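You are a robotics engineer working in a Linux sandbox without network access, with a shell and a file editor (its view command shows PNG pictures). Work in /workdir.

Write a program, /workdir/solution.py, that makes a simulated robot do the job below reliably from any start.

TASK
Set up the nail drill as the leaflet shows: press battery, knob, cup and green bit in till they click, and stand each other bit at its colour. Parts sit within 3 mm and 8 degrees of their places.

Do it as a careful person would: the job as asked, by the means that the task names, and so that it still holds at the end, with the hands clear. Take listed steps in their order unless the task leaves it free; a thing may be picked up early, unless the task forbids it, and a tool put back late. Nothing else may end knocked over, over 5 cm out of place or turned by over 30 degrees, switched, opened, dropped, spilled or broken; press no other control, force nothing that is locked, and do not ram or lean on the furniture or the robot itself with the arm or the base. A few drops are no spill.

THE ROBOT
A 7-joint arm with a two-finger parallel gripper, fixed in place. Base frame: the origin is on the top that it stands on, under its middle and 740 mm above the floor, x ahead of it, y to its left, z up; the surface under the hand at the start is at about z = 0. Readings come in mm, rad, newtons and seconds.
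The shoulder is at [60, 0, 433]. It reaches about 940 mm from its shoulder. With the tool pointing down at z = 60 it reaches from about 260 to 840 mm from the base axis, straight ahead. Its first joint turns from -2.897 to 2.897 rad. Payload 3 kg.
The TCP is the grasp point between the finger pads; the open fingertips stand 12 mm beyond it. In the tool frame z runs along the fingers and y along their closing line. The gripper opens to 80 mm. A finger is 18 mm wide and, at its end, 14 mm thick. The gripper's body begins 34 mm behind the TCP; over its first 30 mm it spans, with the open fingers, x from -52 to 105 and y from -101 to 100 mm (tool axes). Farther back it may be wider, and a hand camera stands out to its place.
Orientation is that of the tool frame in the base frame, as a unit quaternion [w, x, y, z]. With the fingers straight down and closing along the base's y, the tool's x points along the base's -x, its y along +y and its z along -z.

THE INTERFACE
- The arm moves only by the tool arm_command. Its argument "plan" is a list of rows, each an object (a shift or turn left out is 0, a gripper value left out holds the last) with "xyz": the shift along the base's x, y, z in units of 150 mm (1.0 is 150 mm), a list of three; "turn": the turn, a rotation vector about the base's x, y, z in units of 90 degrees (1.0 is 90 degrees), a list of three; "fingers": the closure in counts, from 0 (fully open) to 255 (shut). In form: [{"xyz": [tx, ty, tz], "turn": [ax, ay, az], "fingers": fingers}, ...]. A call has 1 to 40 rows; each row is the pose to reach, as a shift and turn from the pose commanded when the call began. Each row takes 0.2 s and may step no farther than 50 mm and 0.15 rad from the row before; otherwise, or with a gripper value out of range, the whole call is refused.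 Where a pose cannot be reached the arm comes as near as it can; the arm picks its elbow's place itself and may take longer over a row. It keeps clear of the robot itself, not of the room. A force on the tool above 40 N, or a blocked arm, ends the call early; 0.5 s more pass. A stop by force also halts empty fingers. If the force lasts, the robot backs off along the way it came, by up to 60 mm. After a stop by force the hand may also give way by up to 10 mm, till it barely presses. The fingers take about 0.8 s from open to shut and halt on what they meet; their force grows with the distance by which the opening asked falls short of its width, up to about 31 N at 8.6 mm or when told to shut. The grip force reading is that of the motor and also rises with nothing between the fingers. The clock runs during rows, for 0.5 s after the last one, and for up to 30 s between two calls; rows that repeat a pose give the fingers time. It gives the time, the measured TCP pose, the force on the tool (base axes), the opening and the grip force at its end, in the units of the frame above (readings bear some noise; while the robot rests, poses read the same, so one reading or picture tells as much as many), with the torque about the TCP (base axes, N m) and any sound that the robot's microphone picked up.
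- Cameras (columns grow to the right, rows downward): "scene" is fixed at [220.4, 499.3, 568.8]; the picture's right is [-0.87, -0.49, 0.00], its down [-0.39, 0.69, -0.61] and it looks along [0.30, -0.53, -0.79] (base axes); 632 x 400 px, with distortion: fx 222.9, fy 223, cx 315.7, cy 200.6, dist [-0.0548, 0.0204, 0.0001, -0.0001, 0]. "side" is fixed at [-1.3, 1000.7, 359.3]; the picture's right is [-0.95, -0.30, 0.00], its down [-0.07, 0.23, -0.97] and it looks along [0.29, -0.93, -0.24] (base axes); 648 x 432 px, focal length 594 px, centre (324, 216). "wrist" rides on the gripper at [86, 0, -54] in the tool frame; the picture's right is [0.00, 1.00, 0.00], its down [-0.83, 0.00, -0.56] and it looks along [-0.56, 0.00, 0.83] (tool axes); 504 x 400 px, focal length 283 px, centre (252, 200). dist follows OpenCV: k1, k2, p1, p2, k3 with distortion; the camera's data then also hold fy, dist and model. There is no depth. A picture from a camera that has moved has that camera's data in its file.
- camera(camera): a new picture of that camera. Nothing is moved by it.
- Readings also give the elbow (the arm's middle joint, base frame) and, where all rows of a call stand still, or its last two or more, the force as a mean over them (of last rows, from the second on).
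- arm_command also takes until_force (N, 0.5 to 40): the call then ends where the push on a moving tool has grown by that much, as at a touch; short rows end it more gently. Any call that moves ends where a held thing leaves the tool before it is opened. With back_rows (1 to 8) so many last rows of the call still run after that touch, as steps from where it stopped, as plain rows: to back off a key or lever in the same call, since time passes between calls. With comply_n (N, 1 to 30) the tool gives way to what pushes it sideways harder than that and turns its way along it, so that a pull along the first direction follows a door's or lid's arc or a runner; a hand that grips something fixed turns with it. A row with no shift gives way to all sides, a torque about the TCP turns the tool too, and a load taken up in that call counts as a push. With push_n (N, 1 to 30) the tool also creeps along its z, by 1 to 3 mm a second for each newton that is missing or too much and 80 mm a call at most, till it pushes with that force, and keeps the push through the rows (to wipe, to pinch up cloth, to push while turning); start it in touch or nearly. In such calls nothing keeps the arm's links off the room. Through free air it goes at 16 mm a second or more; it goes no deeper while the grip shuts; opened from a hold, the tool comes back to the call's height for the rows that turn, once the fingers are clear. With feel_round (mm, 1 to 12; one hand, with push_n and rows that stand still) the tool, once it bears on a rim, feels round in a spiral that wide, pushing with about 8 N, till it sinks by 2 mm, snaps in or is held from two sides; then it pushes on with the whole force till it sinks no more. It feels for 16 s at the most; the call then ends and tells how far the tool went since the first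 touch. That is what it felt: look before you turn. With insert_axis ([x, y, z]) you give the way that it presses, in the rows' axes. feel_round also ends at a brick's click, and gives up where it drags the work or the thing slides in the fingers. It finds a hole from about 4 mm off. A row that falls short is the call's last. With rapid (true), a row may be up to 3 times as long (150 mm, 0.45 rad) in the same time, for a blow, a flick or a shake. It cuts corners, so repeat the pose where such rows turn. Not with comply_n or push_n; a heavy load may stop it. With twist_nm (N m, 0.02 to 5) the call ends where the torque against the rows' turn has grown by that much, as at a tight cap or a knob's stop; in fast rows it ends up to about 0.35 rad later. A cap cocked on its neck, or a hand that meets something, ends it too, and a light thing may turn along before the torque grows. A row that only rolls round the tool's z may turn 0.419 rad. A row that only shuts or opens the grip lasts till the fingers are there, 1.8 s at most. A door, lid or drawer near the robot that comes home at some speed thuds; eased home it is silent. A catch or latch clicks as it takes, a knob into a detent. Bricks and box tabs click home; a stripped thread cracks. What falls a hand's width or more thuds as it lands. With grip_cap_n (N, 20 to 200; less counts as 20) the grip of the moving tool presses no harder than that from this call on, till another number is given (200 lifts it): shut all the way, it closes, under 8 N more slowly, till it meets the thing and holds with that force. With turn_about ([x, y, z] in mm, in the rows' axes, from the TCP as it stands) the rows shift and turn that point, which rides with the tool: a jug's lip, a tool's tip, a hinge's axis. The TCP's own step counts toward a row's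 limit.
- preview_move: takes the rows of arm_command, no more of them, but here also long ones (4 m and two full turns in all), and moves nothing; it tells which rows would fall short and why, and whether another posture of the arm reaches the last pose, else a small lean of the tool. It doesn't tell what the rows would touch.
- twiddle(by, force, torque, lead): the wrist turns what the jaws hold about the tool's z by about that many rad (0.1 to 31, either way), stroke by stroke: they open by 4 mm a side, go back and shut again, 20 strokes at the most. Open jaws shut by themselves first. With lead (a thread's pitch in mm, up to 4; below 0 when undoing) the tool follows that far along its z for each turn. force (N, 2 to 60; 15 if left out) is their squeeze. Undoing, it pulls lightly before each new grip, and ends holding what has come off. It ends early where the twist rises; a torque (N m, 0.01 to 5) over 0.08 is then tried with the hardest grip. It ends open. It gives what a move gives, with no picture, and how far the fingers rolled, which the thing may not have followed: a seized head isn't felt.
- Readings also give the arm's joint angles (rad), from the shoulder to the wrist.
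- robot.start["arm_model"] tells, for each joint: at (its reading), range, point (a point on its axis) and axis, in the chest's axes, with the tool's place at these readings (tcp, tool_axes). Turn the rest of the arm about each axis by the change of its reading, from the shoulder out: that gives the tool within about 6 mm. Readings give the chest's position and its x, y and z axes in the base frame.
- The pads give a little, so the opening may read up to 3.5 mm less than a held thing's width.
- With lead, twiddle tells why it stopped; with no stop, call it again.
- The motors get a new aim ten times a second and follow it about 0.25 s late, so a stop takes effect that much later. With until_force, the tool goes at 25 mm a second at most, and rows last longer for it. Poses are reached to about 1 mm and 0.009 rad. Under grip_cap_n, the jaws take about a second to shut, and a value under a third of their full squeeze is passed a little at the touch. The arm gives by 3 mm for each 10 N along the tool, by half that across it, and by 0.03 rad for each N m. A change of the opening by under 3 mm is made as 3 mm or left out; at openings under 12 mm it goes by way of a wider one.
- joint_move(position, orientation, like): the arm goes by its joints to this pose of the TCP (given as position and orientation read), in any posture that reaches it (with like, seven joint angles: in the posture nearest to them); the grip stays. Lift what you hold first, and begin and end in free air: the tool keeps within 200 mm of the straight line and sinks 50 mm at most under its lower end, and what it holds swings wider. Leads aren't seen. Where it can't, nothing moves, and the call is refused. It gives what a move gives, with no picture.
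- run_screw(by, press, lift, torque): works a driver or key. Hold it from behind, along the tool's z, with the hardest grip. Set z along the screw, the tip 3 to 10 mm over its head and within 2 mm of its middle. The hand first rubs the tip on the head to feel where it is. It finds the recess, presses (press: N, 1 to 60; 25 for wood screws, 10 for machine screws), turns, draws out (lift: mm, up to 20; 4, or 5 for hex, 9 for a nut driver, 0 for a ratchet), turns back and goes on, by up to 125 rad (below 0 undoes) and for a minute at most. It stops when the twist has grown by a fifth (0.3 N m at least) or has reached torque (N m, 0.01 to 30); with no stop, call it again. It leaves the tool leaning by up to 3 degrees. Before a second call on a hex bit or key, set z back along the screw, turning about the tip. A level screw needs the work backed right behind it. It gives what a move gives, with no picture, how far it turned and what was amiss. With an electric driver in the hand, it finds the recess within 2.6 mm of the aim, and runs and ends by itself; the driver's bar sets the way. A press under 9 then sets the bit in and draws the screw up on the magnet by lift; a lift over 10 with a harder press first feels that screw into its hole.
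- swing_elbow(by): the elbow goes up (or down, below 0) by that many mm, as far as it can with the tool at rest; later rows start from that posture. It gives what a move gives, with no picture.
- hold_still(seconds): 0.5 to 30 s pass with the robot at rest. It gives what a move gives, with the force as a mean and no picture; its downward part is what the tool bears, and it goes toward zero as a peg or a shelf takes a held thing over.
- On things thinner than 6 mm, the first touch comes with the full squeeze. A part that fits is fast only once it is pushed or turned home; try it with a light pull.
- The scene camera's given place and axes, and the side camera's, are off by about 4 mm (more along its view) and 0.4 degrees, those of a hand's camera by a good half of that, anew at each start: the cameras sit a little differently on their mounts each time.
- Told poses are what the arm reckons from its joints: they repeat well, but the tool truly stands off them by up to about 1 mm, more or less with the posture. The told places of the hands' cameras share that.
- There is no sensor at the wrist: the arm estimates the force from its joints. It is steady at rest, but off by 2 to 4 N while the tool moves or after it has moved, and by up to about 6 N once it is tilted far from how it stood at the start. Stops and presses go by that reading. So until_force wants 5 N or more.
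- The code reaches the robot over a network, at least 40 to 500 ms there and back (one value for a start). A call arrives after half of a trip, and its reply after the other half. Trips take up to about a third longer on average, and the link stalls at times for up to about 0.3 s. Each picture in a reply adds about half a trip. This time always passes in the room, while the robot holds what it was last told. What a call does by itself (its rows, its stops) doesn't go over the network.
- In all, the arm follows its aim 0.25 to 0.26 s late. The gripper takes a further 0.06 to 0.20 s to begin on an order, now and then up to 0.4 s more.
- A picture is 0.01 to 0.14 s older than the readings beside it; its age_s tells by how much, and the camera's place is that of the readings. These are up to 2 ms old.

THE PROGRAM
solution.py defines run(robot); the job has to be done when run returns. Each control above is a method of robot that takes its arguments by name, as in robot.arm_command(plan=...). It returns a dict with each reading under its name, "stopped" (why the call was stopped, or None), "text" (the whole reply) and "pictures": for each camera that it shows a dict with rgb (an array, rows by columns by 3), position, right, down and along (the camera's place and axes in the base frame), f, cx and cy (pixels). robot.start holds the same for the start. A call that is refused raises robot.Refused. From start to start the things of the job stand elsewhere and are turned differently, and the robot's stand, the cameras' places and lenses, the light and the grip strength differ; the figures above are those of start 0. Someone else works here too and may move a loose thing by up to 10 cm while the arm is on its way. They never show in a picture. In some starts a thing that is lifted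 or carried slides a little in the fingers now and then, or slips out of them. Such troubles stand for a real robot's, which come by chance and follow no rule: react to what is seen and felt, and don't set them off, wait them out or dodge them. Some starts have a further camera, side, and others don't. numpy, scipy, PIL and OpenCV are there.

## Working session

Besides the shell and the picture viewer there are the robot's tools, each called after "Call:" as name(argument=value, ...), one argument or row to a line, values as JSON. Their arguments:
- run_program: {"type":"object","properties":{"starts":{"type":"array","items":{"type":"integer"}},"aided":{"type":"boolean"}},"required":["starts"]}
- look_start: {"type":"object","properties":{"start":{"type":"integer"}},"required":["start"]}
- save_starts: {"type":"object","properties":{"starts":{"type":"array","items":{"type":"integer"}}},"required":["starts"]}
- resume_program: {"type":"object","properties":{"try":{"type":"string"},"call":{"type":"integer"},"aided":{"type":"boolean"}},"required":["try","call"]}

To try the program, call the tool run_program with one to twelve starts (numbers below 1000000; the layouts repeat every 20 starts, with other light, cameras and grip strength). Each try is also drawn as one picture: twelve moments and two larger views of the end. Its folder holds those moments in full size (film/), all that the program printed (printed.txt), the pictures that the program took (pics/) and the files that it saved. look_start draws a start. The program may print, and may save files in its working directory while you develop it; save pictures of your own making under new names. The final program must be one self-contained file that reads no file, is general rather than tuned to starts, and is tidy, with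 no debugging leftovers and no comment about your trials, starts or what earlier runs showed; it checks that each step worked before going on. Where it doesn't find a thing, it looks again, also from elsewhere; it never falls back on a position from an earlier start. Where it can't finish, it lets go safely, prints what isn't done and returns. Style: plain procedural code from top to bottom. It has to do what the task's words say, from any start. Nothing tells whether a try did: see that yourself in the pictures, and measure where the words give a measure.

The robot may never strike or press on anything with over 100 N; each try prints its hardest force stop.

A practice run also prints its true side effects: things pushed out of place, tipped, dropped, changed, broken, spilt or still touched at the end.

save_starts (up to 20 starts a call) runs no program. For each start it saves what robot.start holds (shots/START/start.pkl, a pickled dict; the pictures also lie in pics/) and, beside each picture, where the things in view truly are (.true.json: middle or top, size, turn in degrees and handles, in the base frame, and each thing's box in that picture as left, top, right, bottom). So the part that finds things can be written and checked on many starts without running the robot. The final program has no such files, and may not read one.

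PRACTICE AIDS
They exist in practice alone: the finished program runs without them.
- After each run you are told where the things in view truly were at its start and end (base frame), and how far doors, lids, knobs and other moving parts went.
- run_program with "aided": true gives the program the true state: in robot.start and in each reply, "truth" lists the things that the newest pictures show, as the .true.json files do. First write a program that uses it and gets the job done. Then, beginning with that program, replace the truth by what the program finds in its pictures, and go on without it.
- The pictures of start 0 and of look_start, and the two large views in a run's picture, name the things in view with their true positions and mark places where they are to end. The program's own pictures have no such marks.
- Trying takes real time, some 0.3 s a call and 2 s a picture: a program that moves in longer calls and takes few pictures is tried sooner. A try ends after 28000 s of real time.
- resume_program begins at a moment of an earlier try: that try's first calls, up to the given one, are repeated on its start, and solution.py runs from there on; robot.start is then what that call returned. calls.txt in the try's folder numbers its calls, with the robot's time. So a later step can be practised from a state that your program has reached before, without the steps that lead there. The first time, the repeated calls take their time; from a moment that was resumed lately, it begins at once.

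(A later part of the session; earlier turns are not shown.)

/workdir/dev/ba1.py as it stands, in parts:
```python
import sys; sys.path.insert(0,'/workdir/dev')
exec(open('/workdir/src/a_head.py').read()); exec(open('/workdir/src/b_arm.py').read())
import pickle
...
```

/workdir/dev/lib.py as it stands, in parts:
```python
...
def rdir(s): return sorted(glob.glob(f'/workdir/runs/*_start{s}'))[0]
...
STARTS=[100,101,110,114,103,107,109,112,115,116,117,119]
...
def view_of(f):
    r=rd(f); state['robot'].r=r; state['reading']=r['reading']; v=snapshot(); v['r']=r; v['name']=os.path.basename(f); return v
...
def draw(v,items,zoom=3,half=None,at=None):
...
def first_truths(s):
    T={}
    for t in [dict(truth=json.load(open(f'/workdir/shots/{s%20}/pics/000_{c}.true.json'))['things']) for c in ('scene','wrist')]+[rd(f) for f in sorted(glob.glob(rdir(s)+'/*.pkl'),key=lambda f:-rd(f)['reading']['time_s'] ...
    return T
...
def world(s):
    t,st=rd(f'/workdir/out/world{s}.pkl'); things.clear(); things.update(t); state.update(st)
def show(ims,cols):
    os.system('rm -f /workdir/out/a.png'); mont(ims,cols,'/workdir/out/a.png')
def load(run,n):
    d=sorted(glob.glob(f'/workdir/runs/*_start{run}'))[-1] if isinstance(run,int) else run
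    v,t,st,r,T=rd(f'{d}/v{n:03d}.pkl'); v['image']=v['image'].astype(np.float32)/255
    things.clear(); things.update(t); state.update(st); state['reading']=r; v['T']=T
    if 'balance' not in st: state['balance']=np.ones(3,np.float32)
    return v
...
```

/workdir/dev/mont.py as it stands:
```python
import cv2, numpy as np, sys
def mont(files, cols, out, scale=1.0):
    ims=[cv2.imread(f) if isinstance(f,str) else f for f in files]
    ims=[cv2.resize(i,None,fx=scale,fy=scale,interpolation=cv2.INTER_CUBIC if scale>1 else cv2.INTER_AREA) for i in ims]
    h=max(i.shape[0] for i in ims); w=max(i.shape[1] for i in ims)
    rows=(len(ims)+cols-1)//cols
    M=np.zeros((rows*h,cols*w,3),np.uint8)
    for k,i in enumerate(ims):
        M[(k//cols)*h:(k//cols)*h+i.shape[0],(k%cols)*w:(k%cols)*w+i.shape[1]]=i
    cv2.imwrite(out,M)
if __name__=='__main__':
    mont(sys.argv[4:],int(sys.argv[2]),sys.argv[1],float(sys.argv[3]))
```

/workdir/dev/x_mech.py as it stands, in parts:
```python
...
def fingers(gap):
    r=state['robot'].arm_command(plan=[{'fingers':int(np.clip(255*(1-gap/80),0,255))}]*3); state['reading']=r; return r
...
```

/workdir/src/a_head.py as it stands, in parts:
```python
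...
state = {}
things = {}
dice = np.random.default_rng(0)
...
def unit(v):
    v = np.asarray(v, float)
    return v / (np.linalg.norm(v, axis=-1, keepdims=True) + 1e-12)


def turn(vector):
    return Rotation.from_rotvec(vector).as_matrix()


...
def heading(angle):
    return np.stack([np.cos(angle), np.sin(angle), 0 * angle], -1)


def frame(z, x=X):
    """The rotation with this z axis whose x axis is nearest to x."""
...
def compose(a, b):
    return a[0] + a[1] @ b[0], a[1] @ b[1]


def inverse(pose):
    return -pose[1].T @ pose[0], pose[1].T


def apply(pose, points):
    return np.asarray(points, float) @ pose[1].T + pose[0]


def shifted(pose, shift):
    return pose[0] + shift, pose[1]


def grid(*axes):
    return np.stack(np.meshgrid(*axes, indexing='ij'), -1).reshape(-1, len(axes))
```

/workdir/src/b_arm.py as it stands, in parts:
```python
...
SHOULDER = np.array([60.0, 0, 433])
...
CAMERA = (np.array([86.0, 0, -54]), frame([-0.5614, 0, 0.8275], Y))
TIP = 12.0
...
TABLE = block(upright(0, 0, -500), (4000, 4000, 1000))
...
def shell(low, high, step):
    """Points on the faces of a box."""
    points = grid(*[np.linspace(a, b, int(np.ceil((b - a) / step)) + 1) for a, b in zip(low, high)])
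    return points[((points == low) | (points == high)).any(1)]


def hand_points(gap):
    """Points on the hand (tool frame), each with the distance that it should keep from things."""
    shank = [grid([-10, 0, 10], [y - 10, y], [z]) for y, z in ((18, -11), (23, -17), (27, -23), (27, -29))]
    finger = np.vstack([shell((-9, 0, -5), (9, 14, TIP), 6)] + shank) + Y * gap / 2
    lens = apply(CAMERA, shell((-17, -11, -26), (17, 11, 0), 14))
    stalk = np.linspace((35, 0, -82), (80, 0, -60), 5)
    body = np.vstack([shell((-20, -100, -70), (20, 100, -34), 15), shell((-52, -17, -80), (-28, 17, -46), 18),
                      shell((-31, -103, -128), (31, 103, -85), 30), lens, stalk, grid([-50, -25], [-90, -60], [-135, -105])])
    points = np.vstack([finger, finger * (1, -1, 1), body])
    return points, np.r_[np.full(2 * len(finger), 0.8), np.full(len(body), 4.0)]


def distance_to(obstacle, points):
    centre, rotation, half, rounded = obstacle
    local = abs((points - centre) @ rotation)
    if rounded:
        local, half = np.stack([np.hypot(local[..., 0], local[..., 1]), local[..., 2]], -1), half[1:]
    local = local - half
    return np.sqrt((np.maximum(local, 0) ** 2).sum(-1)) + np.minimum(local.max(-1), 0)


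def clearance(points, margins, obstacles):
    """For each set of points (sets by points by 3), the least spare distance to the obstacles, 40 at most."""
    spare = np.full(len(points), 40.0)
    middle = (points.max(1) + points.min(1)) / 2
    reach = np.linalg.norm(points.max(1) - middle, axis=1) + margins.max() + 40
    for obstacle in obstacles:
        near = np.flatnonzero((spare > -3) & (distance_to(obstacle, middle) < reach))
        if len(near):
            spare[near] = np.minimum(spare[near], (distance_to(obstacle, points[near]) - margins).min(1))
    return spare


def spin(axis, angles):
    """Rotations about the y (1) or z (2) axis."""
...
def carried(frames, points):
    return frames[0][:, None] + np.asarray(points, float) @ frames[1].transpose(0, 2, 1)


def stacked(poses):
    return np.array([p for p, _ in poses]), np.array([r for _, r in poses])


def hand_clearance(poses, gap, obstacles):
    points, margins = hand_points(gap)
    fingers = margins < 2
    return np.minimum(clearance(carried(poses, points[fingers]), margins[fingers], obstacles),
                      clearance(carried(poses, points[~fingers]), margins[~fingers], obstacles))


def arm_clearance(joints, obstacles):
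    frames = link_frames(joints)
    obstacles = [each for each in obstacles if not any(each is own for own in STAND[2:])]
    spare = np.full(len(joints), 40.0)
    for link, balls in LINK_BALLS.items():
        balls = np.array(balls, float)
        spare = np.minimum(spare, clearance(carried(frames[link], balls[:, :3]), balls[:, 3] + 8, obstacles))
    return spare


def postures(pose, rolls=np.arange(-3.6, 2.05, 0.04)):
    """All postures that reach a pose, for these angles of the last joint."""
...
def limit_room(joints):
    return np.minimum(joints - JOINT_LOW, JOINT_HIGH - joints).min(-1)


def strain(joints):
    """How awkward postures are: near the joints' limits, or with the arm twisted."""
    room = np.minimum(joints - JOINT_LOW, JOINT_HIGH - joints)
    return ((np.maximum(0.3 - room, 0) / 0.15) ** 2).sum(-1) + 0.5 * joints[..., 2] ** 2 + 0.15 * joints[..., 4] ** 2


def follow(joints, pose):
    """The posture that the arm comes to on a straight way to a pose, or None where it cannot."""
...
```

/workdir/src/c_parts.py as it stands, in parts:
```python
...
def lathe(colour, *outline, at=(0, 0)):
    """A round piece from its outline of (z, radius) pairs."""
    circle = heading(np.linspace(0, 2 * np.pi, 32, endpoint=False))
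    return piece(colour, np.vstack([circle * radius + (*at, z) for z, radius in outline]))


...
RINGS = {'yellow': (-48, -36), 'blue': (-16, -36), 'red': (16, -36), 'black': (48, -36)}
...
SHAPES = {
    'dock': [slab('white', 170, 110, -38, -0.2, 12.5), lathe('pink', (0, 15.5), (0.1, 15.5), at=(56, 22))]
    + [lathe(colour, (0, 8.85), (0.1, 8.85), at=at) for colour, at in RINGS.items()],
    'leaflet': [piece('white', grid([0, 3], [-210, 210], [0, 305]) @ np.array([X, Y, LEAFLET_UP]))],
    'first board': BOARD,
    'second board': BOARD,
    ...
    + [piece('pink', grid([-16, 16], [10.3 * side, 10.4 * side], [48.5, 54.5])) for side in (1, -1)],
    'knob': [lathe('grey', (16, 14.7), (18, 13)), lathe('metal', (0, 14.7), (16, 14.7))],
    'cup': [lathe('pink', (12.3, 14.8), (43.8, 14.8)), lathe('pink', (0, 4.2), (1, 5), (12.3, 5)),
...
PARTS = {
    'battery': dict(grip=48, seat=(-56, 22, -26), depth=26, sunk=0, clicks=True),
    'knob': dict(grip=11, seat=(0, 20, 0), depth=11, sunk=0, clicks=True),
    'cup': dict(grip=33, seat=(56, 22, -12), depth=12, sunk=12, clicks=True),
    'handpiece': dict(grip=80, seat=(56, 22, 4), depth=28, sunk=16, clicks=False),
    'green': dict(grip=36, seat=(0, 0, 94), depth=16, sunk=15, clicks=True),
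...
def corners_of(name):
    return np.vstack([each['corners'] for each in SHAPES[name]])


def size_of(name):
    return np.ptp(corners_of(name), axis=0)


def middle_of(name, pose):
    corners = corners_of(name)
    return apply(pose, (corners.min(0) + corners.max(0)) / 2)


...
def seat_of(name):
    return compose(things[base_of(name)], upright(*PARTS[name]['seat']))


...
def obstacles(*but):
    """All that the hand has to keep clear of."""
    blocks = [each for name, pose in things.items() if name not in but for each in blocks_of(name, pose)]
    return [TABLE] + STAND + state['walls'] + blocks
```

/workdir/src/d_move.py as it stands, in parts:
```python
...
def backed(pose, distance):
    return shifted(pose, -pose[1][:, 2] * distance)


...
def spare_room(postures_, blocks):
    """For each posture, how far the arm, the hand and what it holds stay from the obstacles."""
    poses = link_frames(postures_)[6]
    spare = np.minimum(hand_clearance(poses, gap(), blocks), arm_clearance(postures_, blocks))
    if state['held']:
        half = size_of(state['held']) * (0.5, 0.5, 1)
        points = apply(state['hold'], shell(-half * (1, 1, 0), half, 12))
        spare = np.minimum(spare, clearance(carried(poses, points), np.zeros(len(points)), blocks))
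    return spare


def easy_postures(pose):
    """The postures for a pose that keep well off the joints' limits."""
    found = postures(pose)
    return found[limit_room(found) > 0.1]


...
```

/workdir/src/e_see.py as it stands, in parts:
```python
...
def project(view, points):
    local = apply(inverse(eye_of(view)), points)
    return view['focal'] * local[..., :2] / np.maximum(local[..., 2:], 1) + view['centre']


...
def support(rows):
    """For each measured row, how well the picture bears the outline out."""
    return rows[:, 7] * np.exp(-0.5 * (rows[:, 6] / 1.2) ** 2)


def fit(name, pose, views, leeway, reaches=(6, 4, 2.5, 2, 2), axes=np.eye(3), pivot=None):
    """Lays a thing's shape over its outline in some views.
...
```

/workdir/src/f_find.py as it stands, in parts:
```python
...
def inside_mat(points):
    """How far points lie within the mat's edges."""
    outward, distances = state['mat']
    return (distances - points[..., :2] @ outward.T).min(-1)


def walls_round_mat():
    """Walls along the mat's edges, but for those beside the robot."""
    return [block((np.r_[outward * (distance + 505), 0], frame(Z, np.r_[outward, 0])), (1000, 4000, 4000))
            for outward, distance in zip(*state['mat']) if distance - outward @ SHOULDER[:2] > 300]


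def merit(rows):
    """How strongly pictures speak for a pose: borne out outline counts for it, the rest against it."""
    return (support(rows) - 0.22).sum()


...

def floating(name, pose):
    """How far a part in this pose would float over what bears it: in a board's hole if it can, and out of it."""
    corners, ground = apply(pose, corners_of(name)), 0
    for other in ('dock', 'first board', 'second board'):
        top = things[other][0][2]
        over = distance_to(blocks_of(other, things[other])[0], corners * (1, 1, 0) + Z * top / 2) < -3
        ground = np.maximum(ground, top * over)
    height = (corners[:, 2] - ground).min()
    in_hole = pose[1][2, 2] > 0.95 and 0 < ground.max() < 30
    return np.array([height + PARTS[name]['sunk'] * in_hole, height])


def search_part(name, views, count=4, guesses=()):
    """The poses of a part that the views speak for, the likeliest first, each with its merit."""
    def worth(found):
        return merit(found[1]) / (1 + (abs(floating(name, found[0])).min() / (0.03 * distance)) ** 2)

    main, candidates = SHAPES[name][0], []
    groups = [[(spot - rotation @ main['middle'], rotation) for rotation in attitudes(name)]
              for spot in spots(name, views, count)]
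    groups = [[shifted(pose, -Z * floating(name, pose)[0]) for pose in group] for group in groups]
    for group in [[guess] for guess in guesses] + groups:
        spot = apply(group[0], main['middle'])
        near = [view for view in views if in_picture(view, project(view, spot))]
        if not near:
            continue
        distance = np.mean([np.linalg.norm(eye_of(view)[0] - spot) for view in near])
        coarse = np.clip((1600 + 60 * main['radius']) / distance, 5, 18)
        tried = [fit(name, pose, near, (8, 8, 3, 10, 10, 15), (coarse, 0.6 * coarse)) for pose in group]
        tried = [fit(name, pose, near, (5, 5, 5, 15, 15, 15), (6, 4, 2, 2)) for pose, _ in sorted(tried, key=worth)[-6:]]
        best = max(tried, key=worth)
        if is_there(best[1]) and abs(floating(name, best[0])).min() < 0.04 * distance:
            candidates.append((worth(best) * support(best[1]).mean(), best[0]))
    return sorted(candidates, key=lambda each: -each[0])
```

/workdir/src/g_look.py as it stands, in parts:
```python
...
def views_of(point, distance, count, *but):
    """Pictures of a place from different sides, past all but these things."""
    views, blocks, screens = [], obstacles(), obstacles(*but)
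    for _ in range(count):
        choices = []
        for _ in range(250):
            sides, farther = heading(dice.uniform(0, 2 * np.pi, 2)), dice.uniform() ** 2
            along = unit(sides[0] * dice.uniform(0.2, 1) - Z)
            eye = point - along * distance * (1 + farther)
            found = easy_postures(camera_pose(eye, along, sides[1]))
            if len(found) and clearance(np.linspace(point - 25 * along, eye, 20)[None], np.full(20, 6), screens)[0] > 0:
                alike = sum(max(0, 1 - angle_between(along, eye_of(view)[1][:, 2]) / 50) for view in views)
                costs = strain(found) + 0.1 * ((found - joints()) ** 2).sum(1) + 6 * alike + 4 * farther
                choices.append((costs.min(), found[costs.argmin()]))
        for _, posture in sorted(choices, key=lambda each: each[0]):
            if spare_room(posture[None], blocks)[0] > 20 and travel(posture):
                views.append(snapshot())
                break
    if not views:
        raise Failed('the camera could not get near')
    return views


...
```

```bash
cd /workdir && cat > src/h_plan.py <<'E'


# ---------------------------------------------------------------- choosing grasps

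PAD = 4 * Z
STAND_OFF = 60
HOVER = 22


def square_holds(name):
    """Ways to hold a part between the pads (its pose in the tool's frame), each with what speaks against it."""
    found = []
    for slant in np.arange(-150, 151, 7.5):
        axis = turn(Y * np.radians(slant)) @ -Z
        hides_tip = -72 < slant < -35
        for roll in (0, np.pi / 2) if name == 'battery' else (0,):
            hold = PAD - axis * PARTS[name]['grip'], frame(axis, np.cross(Y, axis)) @ turn(Z * roll)
            found.append((abs(slant) / 20 + max(-slant, 0) / 40 + 4 * hides_tip + roll, hold))
    return found


def rough_holds(name, pose):
    """Ways to hold a part that only serve to move it: also askew in the fingers, or off their middle."""
    found = [(0, hold) for _, hold in square_holds(name)]
    for _ in range(0 if name == 'battery' else 600):
        tilt, (along, aside) = dice.uniform(-1, 1), dice.uniform(-1, 1, 2) * (6, 1.5)
        rotation = turn(Z * dice.uniform(0, 2 * np.pi)) @ frame(-Z) @ turn(Y * tilt)
        hand = apply(pose, Z * (PARTS[name]['grip'] + along)) - rotation @ (PAD + Y * aside), rotation
        hold = compose(inverse(hand), (pose[0], frame(pose[1][:, 2], Z)))
        if abs(hold[1][1, 2]) < 0.72:
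            found.append((0.5 + 6 * hold[1][1, 2] ** 2 + abs(along) / 5 + abs(aside), hold))
    return found


def width_in(name, hold):
    return np.ptp(apply(hold, SHAPES[name][0]['corners'])[:, 1])


def stances(name, pose, hold, opening, taking):
    """The tool's poses that have a part in this hold, raised a little where the fingers would meet the ground."""
    if name == 'battery':
        rotations = pose[1] @ spin(2, np.array([0, np.pi])) @ hold[1].T
    else:
        rotations = frame(pose[1][:, 2], Z) @ spin(2, np.arange(24) * np.pi / 12) @ hold[1].T
    positions = pose[0] - rotations @ hold[0]
    tips = carried((positions, rotations), finger_points(opening))
    rises = np.maximum(ground_under(tips) + 1.2 - tips[..., 2], 0).max(1)
    in_pad = apply(hold, Z * PARTS[name]['grip']) - PAD - rotations[:, 2] * rises[:, None]
    good = abs(in_pad).max(1) < 6.5 if taking else rises < 5
    return (positions + np.outer(rises, Z))[good], rotations[good]


def route(poses, blocks):
    """A posture for the first pose from which the arm goes straight on through the others: (cost, posture)."""
    found = easy_postures(poses[0])
    if not len(found):
        return np.inf, None
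    costs = strain(found) + 0.1 * np.maximum(20 - arm_clearance(found, blocks), 0)
    best = np.inf, None
    for _ in range(3):
        if costs.min() > best[0]:
            break
        path = [found[costs.argmin()]]
        for pose in poses[1:]:
            path.append(None if path[-1] is None else follow(path[-1], pose))
        if path[-1] is not None and limit_room(np.array(path)).min() > 0.03:
            spare = arm_clearance(np.array(path), blocks).min()
            if spare > 0:
                cost = strain(np.array(path)).max() + 0.1 * max(20 - spare, 0)
                best = min(best, (cost, path[0]), key=lambda each: each[0])
        costs[abs(found - path[0]).max(1) < 0.4] = np.inf
    return best


def lift_for(name, pose):
    """How far a part has to rise before it is free."""
    return 8 + max(0, -floating(name, pose)[1])


def best_stance(name, pose, hold, rise, taking, limit=np.inf):
    """How the hand best takes a part at a pose, or leaves it there; None if there is no way under the limit's cost.

    The empty hand comes or goes along its fingers. The part goes straight up, or comes straight down, by rise.
    """
    blocks, best = obstacles(name), None
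    way = [(STAND_OFF, 0), (0, 0), (0, rise), (40, rise)] if taking else [(0, rise), (0, 0), (STAND_OFF, 0)]
    steps = np.vstack([(0, 0)] + [np.linspace(a, b, 4) for a, b in zip(way, way[1:])])
    for play, handicap in ((14, 0), (9, 1.5), (6, 3)):
        opening = width_in(name, hold) + play
        if handicap > limit or opening > 78:
            continue
        positions, rotations = stances(name, pose, hold, opening, taking)
        spares = np.full(len(positions), 40.0)
        for back, up in steps:
            free = spares > 0
            if free.any():
                poses = positions[free] - rotations[free, :, 2] * back + Z * up, rotations[free]
                spares[free] = np.minimum(spares[free], hand_clearance(poses, opening, blocks))
        ranked = []
        for stance, spare in zip(zip(positions, rotations), spares):
            crowding = handicap + 0.4 * max(10 - spare, 0) + state['shyness'] * dice.uniform()
            found = postures(stance) if spare > 0 and crowding < limit else []
            if len(found):
                ranked.append((crowding + strain(found).min(), crowding, stance))
        for least, crowding, stance in sorted(ranked, key=lambda each: each[0]):
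            if least < limit - 0.3:
                cost, posture = route([backed(shifted(stance, Z * up), back) for back, up in way], blocks)
                if cost + crowding < limit:
                    limit = cost + crowding
                    best = dict(cost=limit, stance=stance, posture=posture, opening=opening)
    return best


def plan_pick(name, pose, holds, goals, rise):
    """How best to take a part from a pose so that it can be left at one of some others; None if there is no way."""
    best, limit = None, np.inf
    for cost, hold in sorted(holds, key=lambda each: each[0]):
        if cost > limit - 0.3 or apply(hold, corners_of(name))[:, 2].min() < -29:
            continue
        taking = best_stance(name, pose, hold, lift_for(name, pose), True, limit - cost)
        for goal in goals if taking else []:
            spent = cost + taking['cost']
            leaving = best_stance(name, goal, compose(inverse(taking['stance']), pose), rise, False, limit - spent)
            if leaving:
                limit = spent + leaving['cost']
                best = dict(taking, cost=limit, goal=goal)
    return best


def plan_to_seat(name, pose):
    return plan_pick(name, pose, square_holds(name), [seat_of(name)], PARTS[name]['depth'] + HOVER)


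def free_places(name, count):
    """Poses for a part to rest in on the open mat."""
    spots_ = SHOULDER * (1, 1, 0) + heading(dice.uniform(-2, 2, 800)) * dice.uniform(330, 600, (800, 1))
    room = np.min([distance_to(each, spots_ + 20 * Z) for each in obstacles(name) if each is not TABLE], 0)
    room = np.minimum(room, inside_mat(spots_))
    for index, spot in enumerate(spots_[np.argsort(-np.minimum(room, 140), kind='stable')[:count]]):
        level = turn(Z * dice.uniform(-1.7, 1.7)) @ unit((SHOULDER - spot) * (1, 1, 0))
        rotation = frame(Z, level) if name in ('battery', 'knob') and index % 2 == 0 else frame(level, np.cross(Z, level))
        pose = spot - rotation @ SHAPES[name][0]['middle'], rotation
        yield shifted(pose, -Z * floating(name, pose)[1])


def plan_to_open(name):
    """How to take a part to a place on the open mat from which it can be taken to its seat; None if there is no way."""
    places = [(plan_to_seat(name, pose), pose) for pose in free_places(name, 10)]
    places = sorted([each for each in places if each[0]], key=lambda each: each[0]['cost'])
    return plan_pick(name, things[name], rough_holds(name, things[name]), [pose for _, pose in places[:4]], HOVER)
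E
python - <<'E'
p='/workdir/src/b_arm.py'; s=open(p).read()
old=s[s.index('def hand_points'):s.index('def distance_to')]
new='''FINGER_POINTS = np.vstack([shell((-9, 0, -5), (9, 14, TIP), 6)] + [grid([-10, 0, 10], [y - 10, y], [z])
                                                                   for y, z in ((18, -11), (23, -17), (27, -23), (27, -29))])
BODY_POINTS = np.vstack([
    shell((-20, -100, -70), (20, 100, -34), 15), shell((-31, -103, -128), (31, 103, -85), 30),
    shell((-52, -17, -80), (-28, 17, -46), 18), grid([-50, -25], [-90, -60], [-135, -105]),
    np.linspace((35, 0, -82), (80, 0, -60), 5), apply(CAMERA, shell((-17, -11, -26), (17, 11, 0), 14))])


def finger_points(opening):
    finger = FINGER_POINTS + Y * opening / 2
    return np.vstack([finger, finger * (1, -1, 1)])


'''
s=s.replace(old,new)
old=s[s.index('def hand_clearance'):s.index('def arm_clearance')]
new='''def hand_clearance(poses, opening, obstacles):
    return np.minimum(clearance(carried(poses, finger_points(opening)), 0.8, obstacles),
                      clearance(carried(poses, BODY_POINTS), 4, obstacles))


'''
s=s.replace(old,new).replace("margins.max() + 40","np.max(margins) + 40")
s=s.replace('''def stacked(poses):
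    return np.array([p for p, _ in poses]), np.array([r for _, r in poses])


''','')
open(p,'w').write(s)
p='/workdir/src/f_find.py'; s=open(p).read()
old=s[s.index('def floating'):s.index('def search_part')]
new='''def ground_under(points):
    """The height of the mat, the board or the dock that lies under each point."""
    ground = 0
    for name in ('dock', 'first board', 'second board'):
        if name in things:
            over = (abs(apply(inverse(things[name]), points)[..., :2]) < size_of(name)[:2] / 2).all(-1)
            ground = np.maximum(ground, things[name][0][2] * over)
    return ground


def floating(name, pose):
    """How far a part in this pose would float over what bears it: in a board's hole if it can, and out of it."""
    corners = apply(pose, corners_of(name))
    ground = ground_under(corners)
    height = (corners[:, 2] - ground).min()
    in_hole = pose[1][2, 2] > 0.95 and 0 < ground.min() < 30
    return np.array([height + PARTS[name]['sunk'] * in_hole, height])


'''
s=s.replace(old,new); open(p,'w').write(s)
p='/workdir/src/d_move.py'; s=open(p).read()
s=s.replace("clearance(carried(poses, points), np.zeros(len(points)), blocks)","clearance(carried(poses, points), 0, blocks)"); open(p,'w').write(s)
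p='/workdir/src/g_look.py'; s=open(p).read()
s=s.replace("np.full(20, 6), screens","6, screens"); open(p,'w').write(s)
E
cat >> dev/lib.py <<'E'
def stacked(poses): return np.array([p for p, _ in poses]), np.array([r for _, r in poses])
def slant_of(h): return np.degrees(np.arctan2(-h[1][0,2],-h[1][2,2]))
E
cat > dev/t9.py <<'E'
exec(open('/workdir/dev/lib.py').read())
state.update(shyness=0,seated=[])
def rough(n):
    t0=time.time(); p=plan_to_open(n)
    if not p: return None,f"{n[:4]} NOROUGH {time.time()-t0:.0f}s"
    h=compose(inverse(p['stance']),things[n]); things[n]=p['goal']
    return p,f"{n[:4]} MOVE b{slant_of(h):.0f} sk{np.degrees(np.arcsin(h[1][1,2])):.0f} o{p['opening']:.0f} c{p['cost']:.1f} {time.time()-t0:.0f}s"
for s in [int(a) for a in sys.argv[1:]] or STARTS+[202,205]:
    world(s); state['walls']=walls_round_mat(); out=[]
    if s<200:
        T=first_truths(s)
        for n in PARTS:
            if n not in things or np.linalg.norm(middle_of(n,things[n])-T[n]['centre'])>60: things[n]=T[n]['pose']
    for n in RINGS:
        if things[n][1][2,2]<.95: out.append(rough(n)[1])
    for n in PARTS:
        if n not in things: continue
        t0=time.time(); p=plan_to_seat(n,things[n])
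        if not p:
            q,o=rough(n); out.append(o); p=q and plan_to_seat(n,things[n])
        if p: out.append(f"{n[:4]} b{slant_of(compose(inverse(p['stance']),things[n])):.0f} c{p['cost']:.0f}")
        else: out.append(n+' NONE')
        things[n]=seat_of(n)
    print(s,' | '.join(out),flush=True)
E
export OMP_NUM_THREADS=1 OPENBLAS_NUM_THREADS=1; (timeout 560 python dev/t9.py 100 101 110 114 103 107 109 > out/a.txt 2>&1 & timeout 560 python dev/t9.py 112 115 116 117 119 202 205 > out/b.txt 2>&1; wait); cat out/a.txt out/b.txt
```

```text
100 batt b-0 c0 | knob b0 c7 | cup MOVE b-83 sk-0 o44 c4.1 25s | cup b45 c7 | hand b8 c1 | gree b30 c3 | blac b7 c3 | red b0 c1 | blue b30 c9 | yell b-0 c1
101 blue MOVE b93 sk-39 o35 c11.7 26s | batt b-0 c0 | knob b0 c7 | cup b0 c1 | hand b7 c2 | gree b30 c3 | blac b7 c3 | red b7 c1 | blue b45 c9 | yell b0 c1
110 blue MOVE b-70 sk-28 o32 c11.0 27s | batt b0 c0 | knob b-0 c7 | cup b-0 c1 | hand b8 c1 | gree b30 c3 | blac b-8 c3 | red b15 c1 | blue b45 c12 | yell b-0 c1
114 blue MOVE b113 sk0 o26 c10.3 29s | blac MOVE b-82 sk0 o27 c8.8 36s | batt b-0 c0 | knob b-0 c7 | cup b-0 c1 | hand b8 c1 | gree b30 c3 | blac b45 c8 | red b-0 c1 | blue b45 c11 | yell b-0 c1
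103 batt b0 c1 | knob b0 c7 | cup b-75 c12 | hand b-0 c0 | gree b15 c2 | blac b7 c2 | red b-0 c1 | blue b30 c12 | yell b0 c2
107 blac MOVE b94 sk-28 o29 c11.3 26s | batt b0 c0 | knob b-0 c7 | cup b53 c8 | hand b22 c1 | gree b15 c2 | blac b45 c10 | red b-0 c2 | blue b23 c8 | yell b-0 c2
109 blac MOVE b-95 sk9 o27 c9.2 38s | batt b0 c1 | knob b-0 c7 | cup b52 c7 | hand b-0 c0 | gree b-15 c3 | blac b45 c9 | red b0 c1 | blue b37 c10 | yell b-0 c2
112 batt b0 c0 | knob b-0 c7 | cup b-75 c10 | hand b7 c1 | gree b8 c2 | blac b0 c3 | red b0 c0 | blue b7 c4 | yell b0 c1
115 batt b7 c1 | knob b-0 c7 | cup MOVE b-90 sk-0 o44 c3.5 34s | cup b45 c6 | hand b22 c1 | gree b15 c3 | blac b7 c3 | red b-0 c2 | blue b8 c8 | yell b8 c2
116 blac MOVE b-67 sk0 o27 c8.6 28s | batt b-0 c1 | knob b-0 c8 | cup b8 c1 | hand b8 c3 | gree b38 c5 | blac b45 c9 | red b0 c2 | blue b-30 c8 | yell b-0 c1
117 blue NOROUGH 28s | blac MOVE b-90 sk0 o22 c10.1 39s | batt b0 c0 | knob b0 c7 | cup b-0 c0 | hand b-0 c1 | gree b8 c1 | blac b45 c9 | red b-0 c1 | blue NOROUGH 30s | blue NONE | yell b-0 c1
119 blue NOROUGH 105s | batt b-0 c2 | knob b0 c8 | cup b0 c0 | hand b8 c1 | gree b8 c1 | blac b-8 c2 | red b0 c1 | blue b-0 c5 | yell b-0 c1
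202 blac MOVE b-97 sk-0 o27 c8.2 30s | knob b0 c7 | cup b-0 c1 | hand b8 c1 | gree b23 c3 | blac b45 c8 | red b-0 c1 | blue b15 c7 | yell b-0 c1
205 batt b0 c0 | knob b-0 c6 | cup b-68 c19 | hand b0 c1 | gree b8 c1 | blac b7 c3 | red b0 c2 | blue b23 c7 | yell b0 c2
```

```bash
cd /workdir && grep -E "call (164|173|182|190|196)" runs/011_start205/log.txt | sed 's/stopped: .*heard/heard/' ; grep -nE "knob" runs/011_start202/log.txt | cut -c1-200 | head -30; cat dev/x_mech.py | head -70
```

```text
244s    arm_command call 164 heard: None F [-2.1, 0.2, 1.6] at [329.5, 216.6, 65.5] gap 28.8
252s    arm_command call 173 heard: None F [-1.1, 0.0, 1.9] at [328.8, 217.9, 64.7] gap 28.8
260s    arm_command call 182 heard: None F [-1.2, 1.0, 3.3] at [329.3, 217.0, 65.5] gap 28.8
268s    arm_command call 190 heard: None F [-0.6, 1.5, 3.6] at [327.4, 218.6, 55.9] gap 28.8
274s    arm_command call 196 heard: snap F [0.3, 1.7, 14.3] at [327.3, 218.5, 54.3] gap 28.8
6:99s inspect knob v19 c53 cpu4 (True, 'err [-0.8  0.5 -0.7] tilt 0:0')
69:332s plan_pick knob v56 c201 cpu2 cost 3.5 tool z [-0. -0. -1.] at [284.2 425.5  34.3] open 43 q [ 1.1  0.5  0.   2.4  0.   0.2 -0.8]
70:342s refine knob v57 c207 cpu0 [283.7 426.1  19.3] err [-1.2  1.2 -0.7] tilt 1:0
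71:345s refine knob v58 c209 cpu0 [284.  425.8  19.4] err [-1.   0.9 -0.6] tilt 1:0
72:347s refine knob v59 c211 cpu0 [284.1 426.2  19.5] err [-0.9  1.2 -0.5] tilt 0:0
73:351s pick knob RAISED Failed('the second board is not where it was') v 60 call 215
76:374s place knob RAISED Failed('the battery is not where it was') v 66 call 231
84:412s place knob RAISED Failed('the black is not where it was') v 78 call 258
96:462s push_in knob v88 c299 cpu0 True left [ 0.7 -0.5  0.7] F [1.9, -3.3, 10.4] snap
97:467s check_seated knob v89 c303 cpu0 err [-0.6  0.9 -0.2] tilt 2:0
98:467s place knob v89 c303 cpu3 
np.set_printoptions(suppress=True,linewidth=170,precision=1)
def command(poses,**o):
    aim=state['aim']
    rows=[{'xyz':((p-aim[0])/150).tolist(),'turn':(turn_between(aim[1],r)/(np.pi/2)).tolist()} for p,r in poses]
    r=state['robot'].arm_command(plan=rows,**o); state['reading']=r
    state['aim']=here() if r['stopped'] else poses[-1]
    return r
def glide(pose,step=12,**o):
    a=state['aim']; w=turn_between(a[1],pose[1]); n=int(max(np.linalg.norm(pose[0]-a[0])/step,np.linalg.norm(w)/0.1))+1
    n=min(n,38)
    return command([(a[0]+(pose[0]-a[0])*t,turn(w*t)@a[1]) for t in np.linspace(0,1,n+1)[1:]],**o)
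def fingers(gap):
    r=state['robot'].arm_command(plan=[{'fingers':int(np.clip(255*(1-gap/80),0,255))}]*3); state['reading']=r; return r
def go(q):
    ok=jm(q); state['aim']=fk(q); return ok
def info(tag):
    r=state['reading']; extra={k:v for k,v in r.items() if k not in('pictures','text','time_s','position','orientation','force','torque','finger_gap','finger_force','joint angles','elbow','truth','chest position','chest axes','stopped','mean force')}
    print(' ',tag,'z',r['position'][2],'aim-',state['aim'][0]-here()[0],'F',r['force'],'gap',r['finger_gap'],r['finger_force'],r['stopped'],extra)
NAMES={44:'black',46:'yellow',47:'red',48:'blue',49:'green'}
def tname(t):
    n=t['name']
    if 'polishing' in n: return NAMES[int(t['size'][2])]
    for k in ('battery','knob','cup','handpiece','dock','leaflet','board'):
        if k in n: return k
def shot(tag,name):
    snap(tag); T=pickle.load(open(tag+'.pkl','rb'))['truth']
    for t in T:
        if tname(t)==name: print('   truth',tag,np.array(t['centre'])-here()[0],t['yaw'],t['tilt'],t['foot_top_z'])
    return T
def hold_of(h,b,roll=0):
    R=frame(-np.array([np.sin(b),0,np.cos(b)]),np.cross(Y,-np.array([np.sin(b),0,np.cos(b)])))@turn(Z*roll)
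    return (Z*4-R[:,2]*h,R)
def options(P,hold,rolls,O,gap,ups):
    best=[]
    for f in rolls:
        T=compose(compose(P,upright(0,0,0,f)),inverse(hold))
        c=hand_clearance(stacked([T,shifted(T,-T[1][:,2]*30),shifted(T,Z*ups)]),gap,O+STAND).min()
        if c<0: continue
        Q=postures(T)
        if not len(Q): continue
        s=strain(Q)+np.maximum(10-arm_clearance(Q,O+STAND[:1]+STAND[-1:]),0)+np.maximum(Q[:,3]-2.9,0)*50
        best.append((s.min()+max(10-c,0)*.2,T,Q[s.argmin()]))
    return sorted(best,key=lambda b:b[0])
def via(q):
    q0=joints_now(); a=follow(q0,shifted(fk(q0),Z*max(0,230-fk(q0)[0][2]))); b=follow(q,shifted(fk(q),Z*max(0,230-fk(q)[0][2])))
    for w in (a,b,q):
        if w is not None and abs(w-joints_now()).max()>0.02 and not go(w): raise Failed('jm')
def run(robot):
    state['robot']=robot; state['reading']=robot.start; state['aim']=here()
    T={ (tname(t) if tname(t)!='board' else 'board%d'%i):t for i,t in enumerate(robot.start['truth'])}
    d=T['dock']; dock=upright(d['centre'][0],d['centre'][1],40,np.radians(d['yaw']))
    d['size']=[170,110,40]; d['centre']=[d['centre'][0],d['centre'][1],20]
    for name in PARTS:
      try:
        if name not in T or T[name]['tilt']>8: print('skip',name); continue
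        t=T[name]; m=PARTS[name]; size=size_of(name)
        P=upright(t['centre'][0],t['centre'][1],t['foot_top_z'][0],np.radians(t['yaw'])); G=compose(dock,upright(*m['seat']))
        if name=='green': G=upright(*T['handpiece']['centre'][:2],T['handpiece']['foot_top_z'][1]-14)
        O=truth_obstacles([v for k,v in T.items() if k!=name and k]); gap=size[1]+16
        rolls=np.arange(0,2*np.pi,np.pi if name=='battery' else np.pi/12); C=[]
        for b in (0,15,-15,30,-30,45,-45):
            hold=hold_of(m['grips'][0],np.radians(b)); A=options(P,hold,rolls,O,gap,50); B=options(G,hold,rolls,O,gap,50)
            if A and B: C.append((A[0][0]+B[0][0]+abs(b)/10,b,A[0],B[0]))
        _,b,(_,T1,q1),(_,T2,q2)=min(C,key=lambda c:c[0]); print(name,'beta',b)
        fingers(gap); pre=shifted(T1,-T1[1][:,2]*60); via(follow(q1,pre)); shot(name+'_a',name)
        glide(shifted(pre,T1[1][:,1]*45)); shot(name+'_b',name); glide(pre)
        glide(T1,6,until_force=8); info('at'); shot(name+'_c',name); fingers(0); info('shut'); shot(name+'_d',name)
        glide(shifted(T1,Z*45),5); info('lift'); shot(name+'_e',name)
        hov=shifted(T2,Z*(m['depth']+12)); via(follow(q2,hov)); shot(name+'_f',name)
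        glide(shifted(T2,Z*(m['depth']+2)),4); shot(name+'_g',name)
```

```bash
cd /workdir && python - <<'E'
exec(open('/workdir/dev/lib.py').read())
ims=[]
for n in (18,19,38,40,42,44):
    v=load('/workdir/runs/011_start205',n); A={**things,**v['held']}
    ims.append(draw(v,[('knob',A['knob'])],4,70))
show(ims,3)
E
```

```text
(no output)
```

View /workdir/out/a.png

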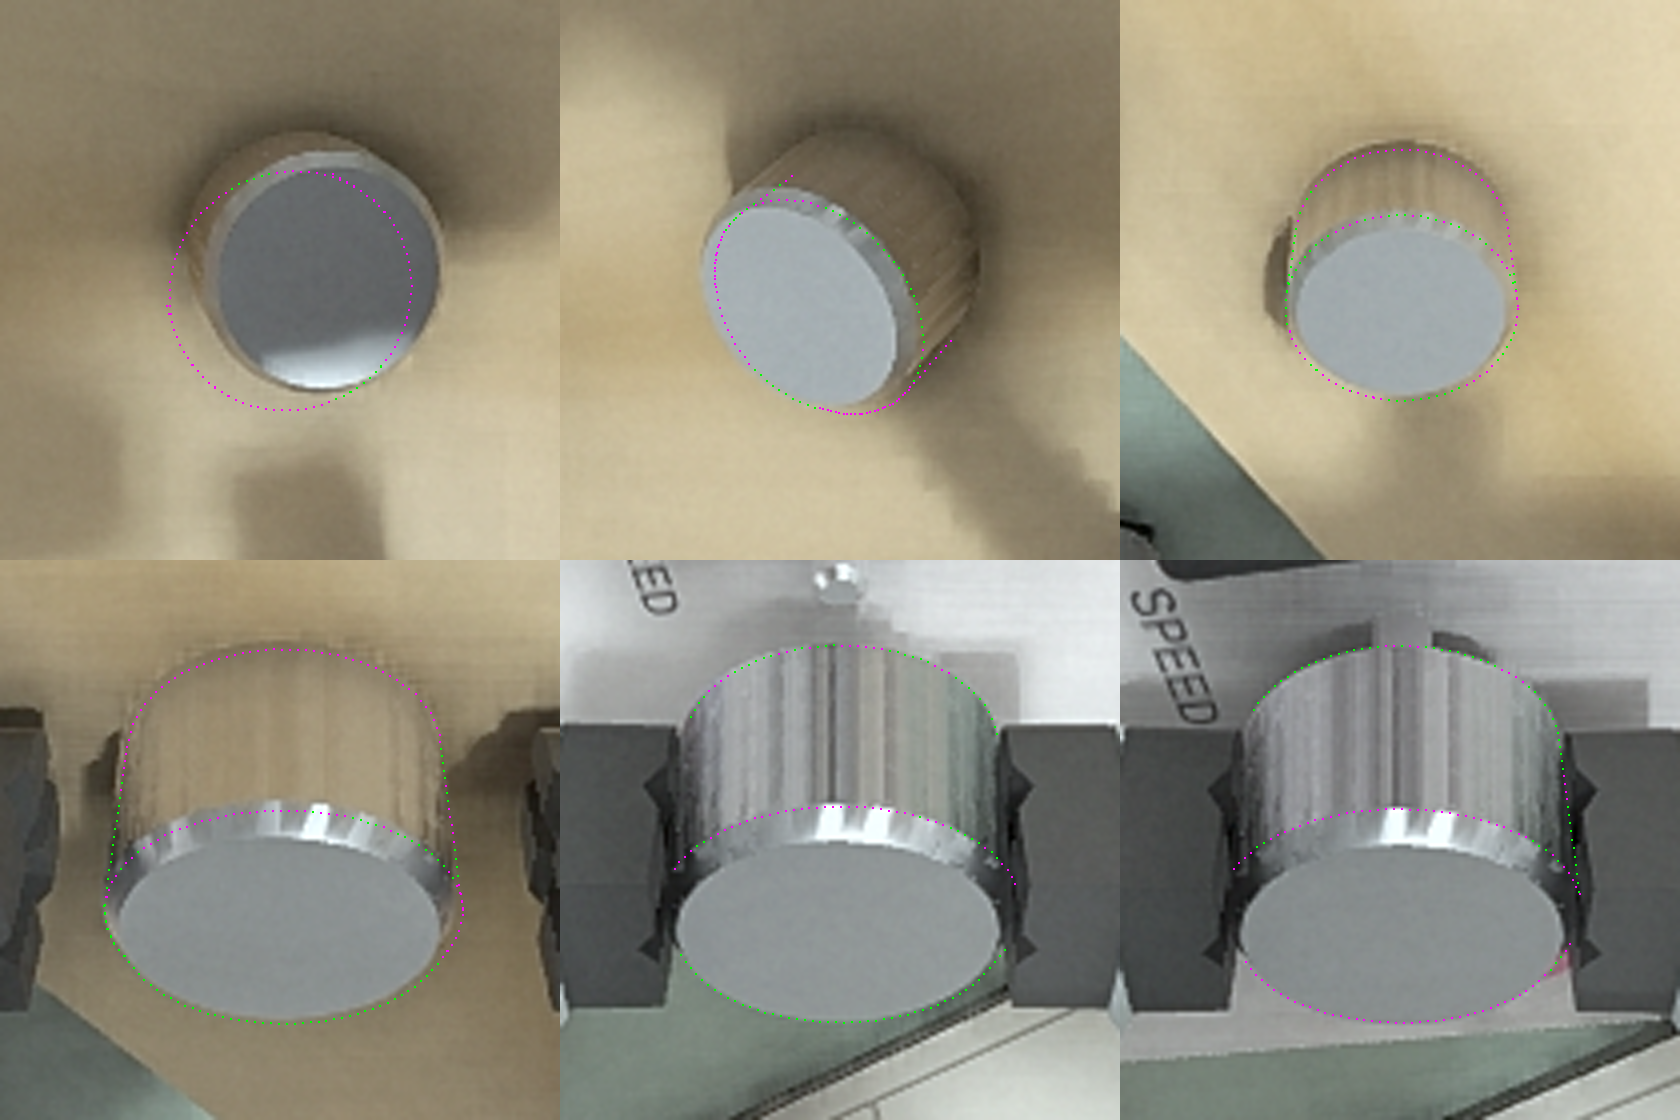

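```bash
cd /workdir && cat > dev/t11.py <<'E'
exec(open('/workdir/dev/lib.py').read())
D=[]
for s in STARTS:
    if s==110: continue
    world(s); d=rdir(s); V=[view_of(f) for f in sorted(glob.glob(f'{d}/knob[01].pkl'))]
    D.append((dict(things),dict(state),V))
for run,ns in (('011_start205',(18,19,38,39,40)),('011_start202',(57,58,59))):
    V=[load('/workdir/runs/'+run,n) for n in ns]; D.append((dict(things),dict(state),V))
def shape(p): return [lathe('grey',(17.9,p[0]),(18,p[0])),lathe('metal',(18-p[3],p[1]),(18-p[2],p[1])),lathe('metal',(18-p[2],p[1]),(17.9,p[0]))]
def score(p,show=False):
    SHAPES['knob']=shape(p); t=0
    for T,S,V in D:
        things.clear(); things.update(T); state.update(S)
        pose,rows=fit('knob',things['knob'],V,(2,2,2,.3,.3,1),(4,2.5,2,2)); t+=(rows[:,7]*np.exp(-.5*(rows[:,6]/.6)**2)).sum()
        if show: print(pose[0]-things['knob'][0],round(pose[0][2],2),round(things['dock'][0][2],2),round(support(rows).mean(),2),round(merit(rows)))
    return t
p=np.array([12.8,14.7,2,18.]); best=score(p)
for step in (.3,.15,.15,.07):
    for k in range(4):
        for d in (1,-1):
            while True:
                q=p.copy(); q[k]+=d*step; s=score(q)
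                if s>best: best,p=s,q
                else: break
    print(p,best,flush=True)
score(p,True)
E
python dev/t11.py
```

```text
[13.1 14.7  2.6 18.3] 2429.665962614679
[13.1  14.85  2.6  18.3 ] 2431.032729667774
[13.25 14.85  2.6  18.3 ] 2448.45603609454
[13.25 14.92  2.6  18.37] 2454.630277977439
[-0.16  0.12  0.09] 19.5 39.72 0.49 105
[-0.05 -0.18  0.26] 19.84 39.16 0.46 94
[-0.08 -0.15  0.21] 19.36 39.21 0.43 82
[ 0.07 -0.12  0.12] 19.95 39.78 0.48 102
[-0.08 -0.08  0.11] 19.25 39.29 0.57 141
[0.1  0.07 0.2 ] 18.84 39.44 0.48 106
[-0.07  0.2   0.47] 19.71 40.26 0.4 72
[-0.15  0.24 -0.48] 20.06 39.42 0.51 118
[-0.    0.07  0.62] 19.35 39.04 0.47 113
[ 0.11 -0.11  0.23] 19.5 39.3 0.45 83
[ 0.19 -0.03  0.84] 19.17 39.65 0.43 89
[ 0.43 -0.39 -0.64] 18.94 39.19 0.44 267
[ 0.09 -0.01  0.37] 19.77 39.67 0.5 198
```

```bash
cd /workdir && python - <<'E'
p='/workdir/src/c_parts.py'; s=open(p).read()
s=s.replace("""    'knob': [lathe('grey', (16, 14.7), (18, 13)), lathe('metal', (0, 14.7), (16, 14.7))],""","""    'knob': [lathe('grey', (18.1, 13.2), (18.2, 13.2)), lathe('metal', (15.7, 14.9), (18.1, 13.2)),
             lathe('metal', (0, 14.9), (15.7, 14.9))],""")
open(p,'w').write(s)
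p='/workdir/src/h_plan.py'; s=open(p).read()
s=s.replace("""    return np.ptp(apply(hold, SHAPES[name][0]['corners'])[:, 1])""","""    \"\"\"How wide a part is between the pads, a thin shank aside.\"\"\"
    corners = corners_of(name)
    return np.ptp(apply(hold, corners[np.hypot(corners[:, 0], corners[:, 1]) > 1.8])[:, 1])""")
open(p,'w').write(s)
exec(open('/workdir/dev/lib.py').read())
ims=[]
def pads(v):
    im=cv2.cvtColor((np.clip(v['image']*state['balance'],0,1)**0.6*255).astype(np.uint8),cv2.COLOR_RGB2BGR)
    hand=compose(v['told'],inverse(CAMERA)); out=[]
    for side in (-1,1):
        P=grid([-9,9],[0,14],[-5,12])*(1,side,1)+Y*side*v['gap']/2; u=project(v,apply(hand,P)); o=u.mean(0).round()-45
        c=cv2.resize(cv2.warpAffine(im,np.float32([[1,0,-o[0]],[0,1,-o[1]]]),(90,90)),None,fx=5,fy=5,interpolation=cv2.INTER_CUBIC)
        for a in u: cv2.circle(c,tuple(((a-o+.5)*5).astype(int)),2,(0,255,0),-1)
        out.append(c)
    return out
v=load('/workdir/runs/011_start205',8); ims+=pads(v); print(v['gap'])
v=load('/workdir/runs/011_start205',38); ims+=pads(v)
for s in (100,103):
    world(s); ims+=pads(view_of(rdir(s)+'/dock1.pkl'))
show(ims,4)
E
```

```text
80.0
```

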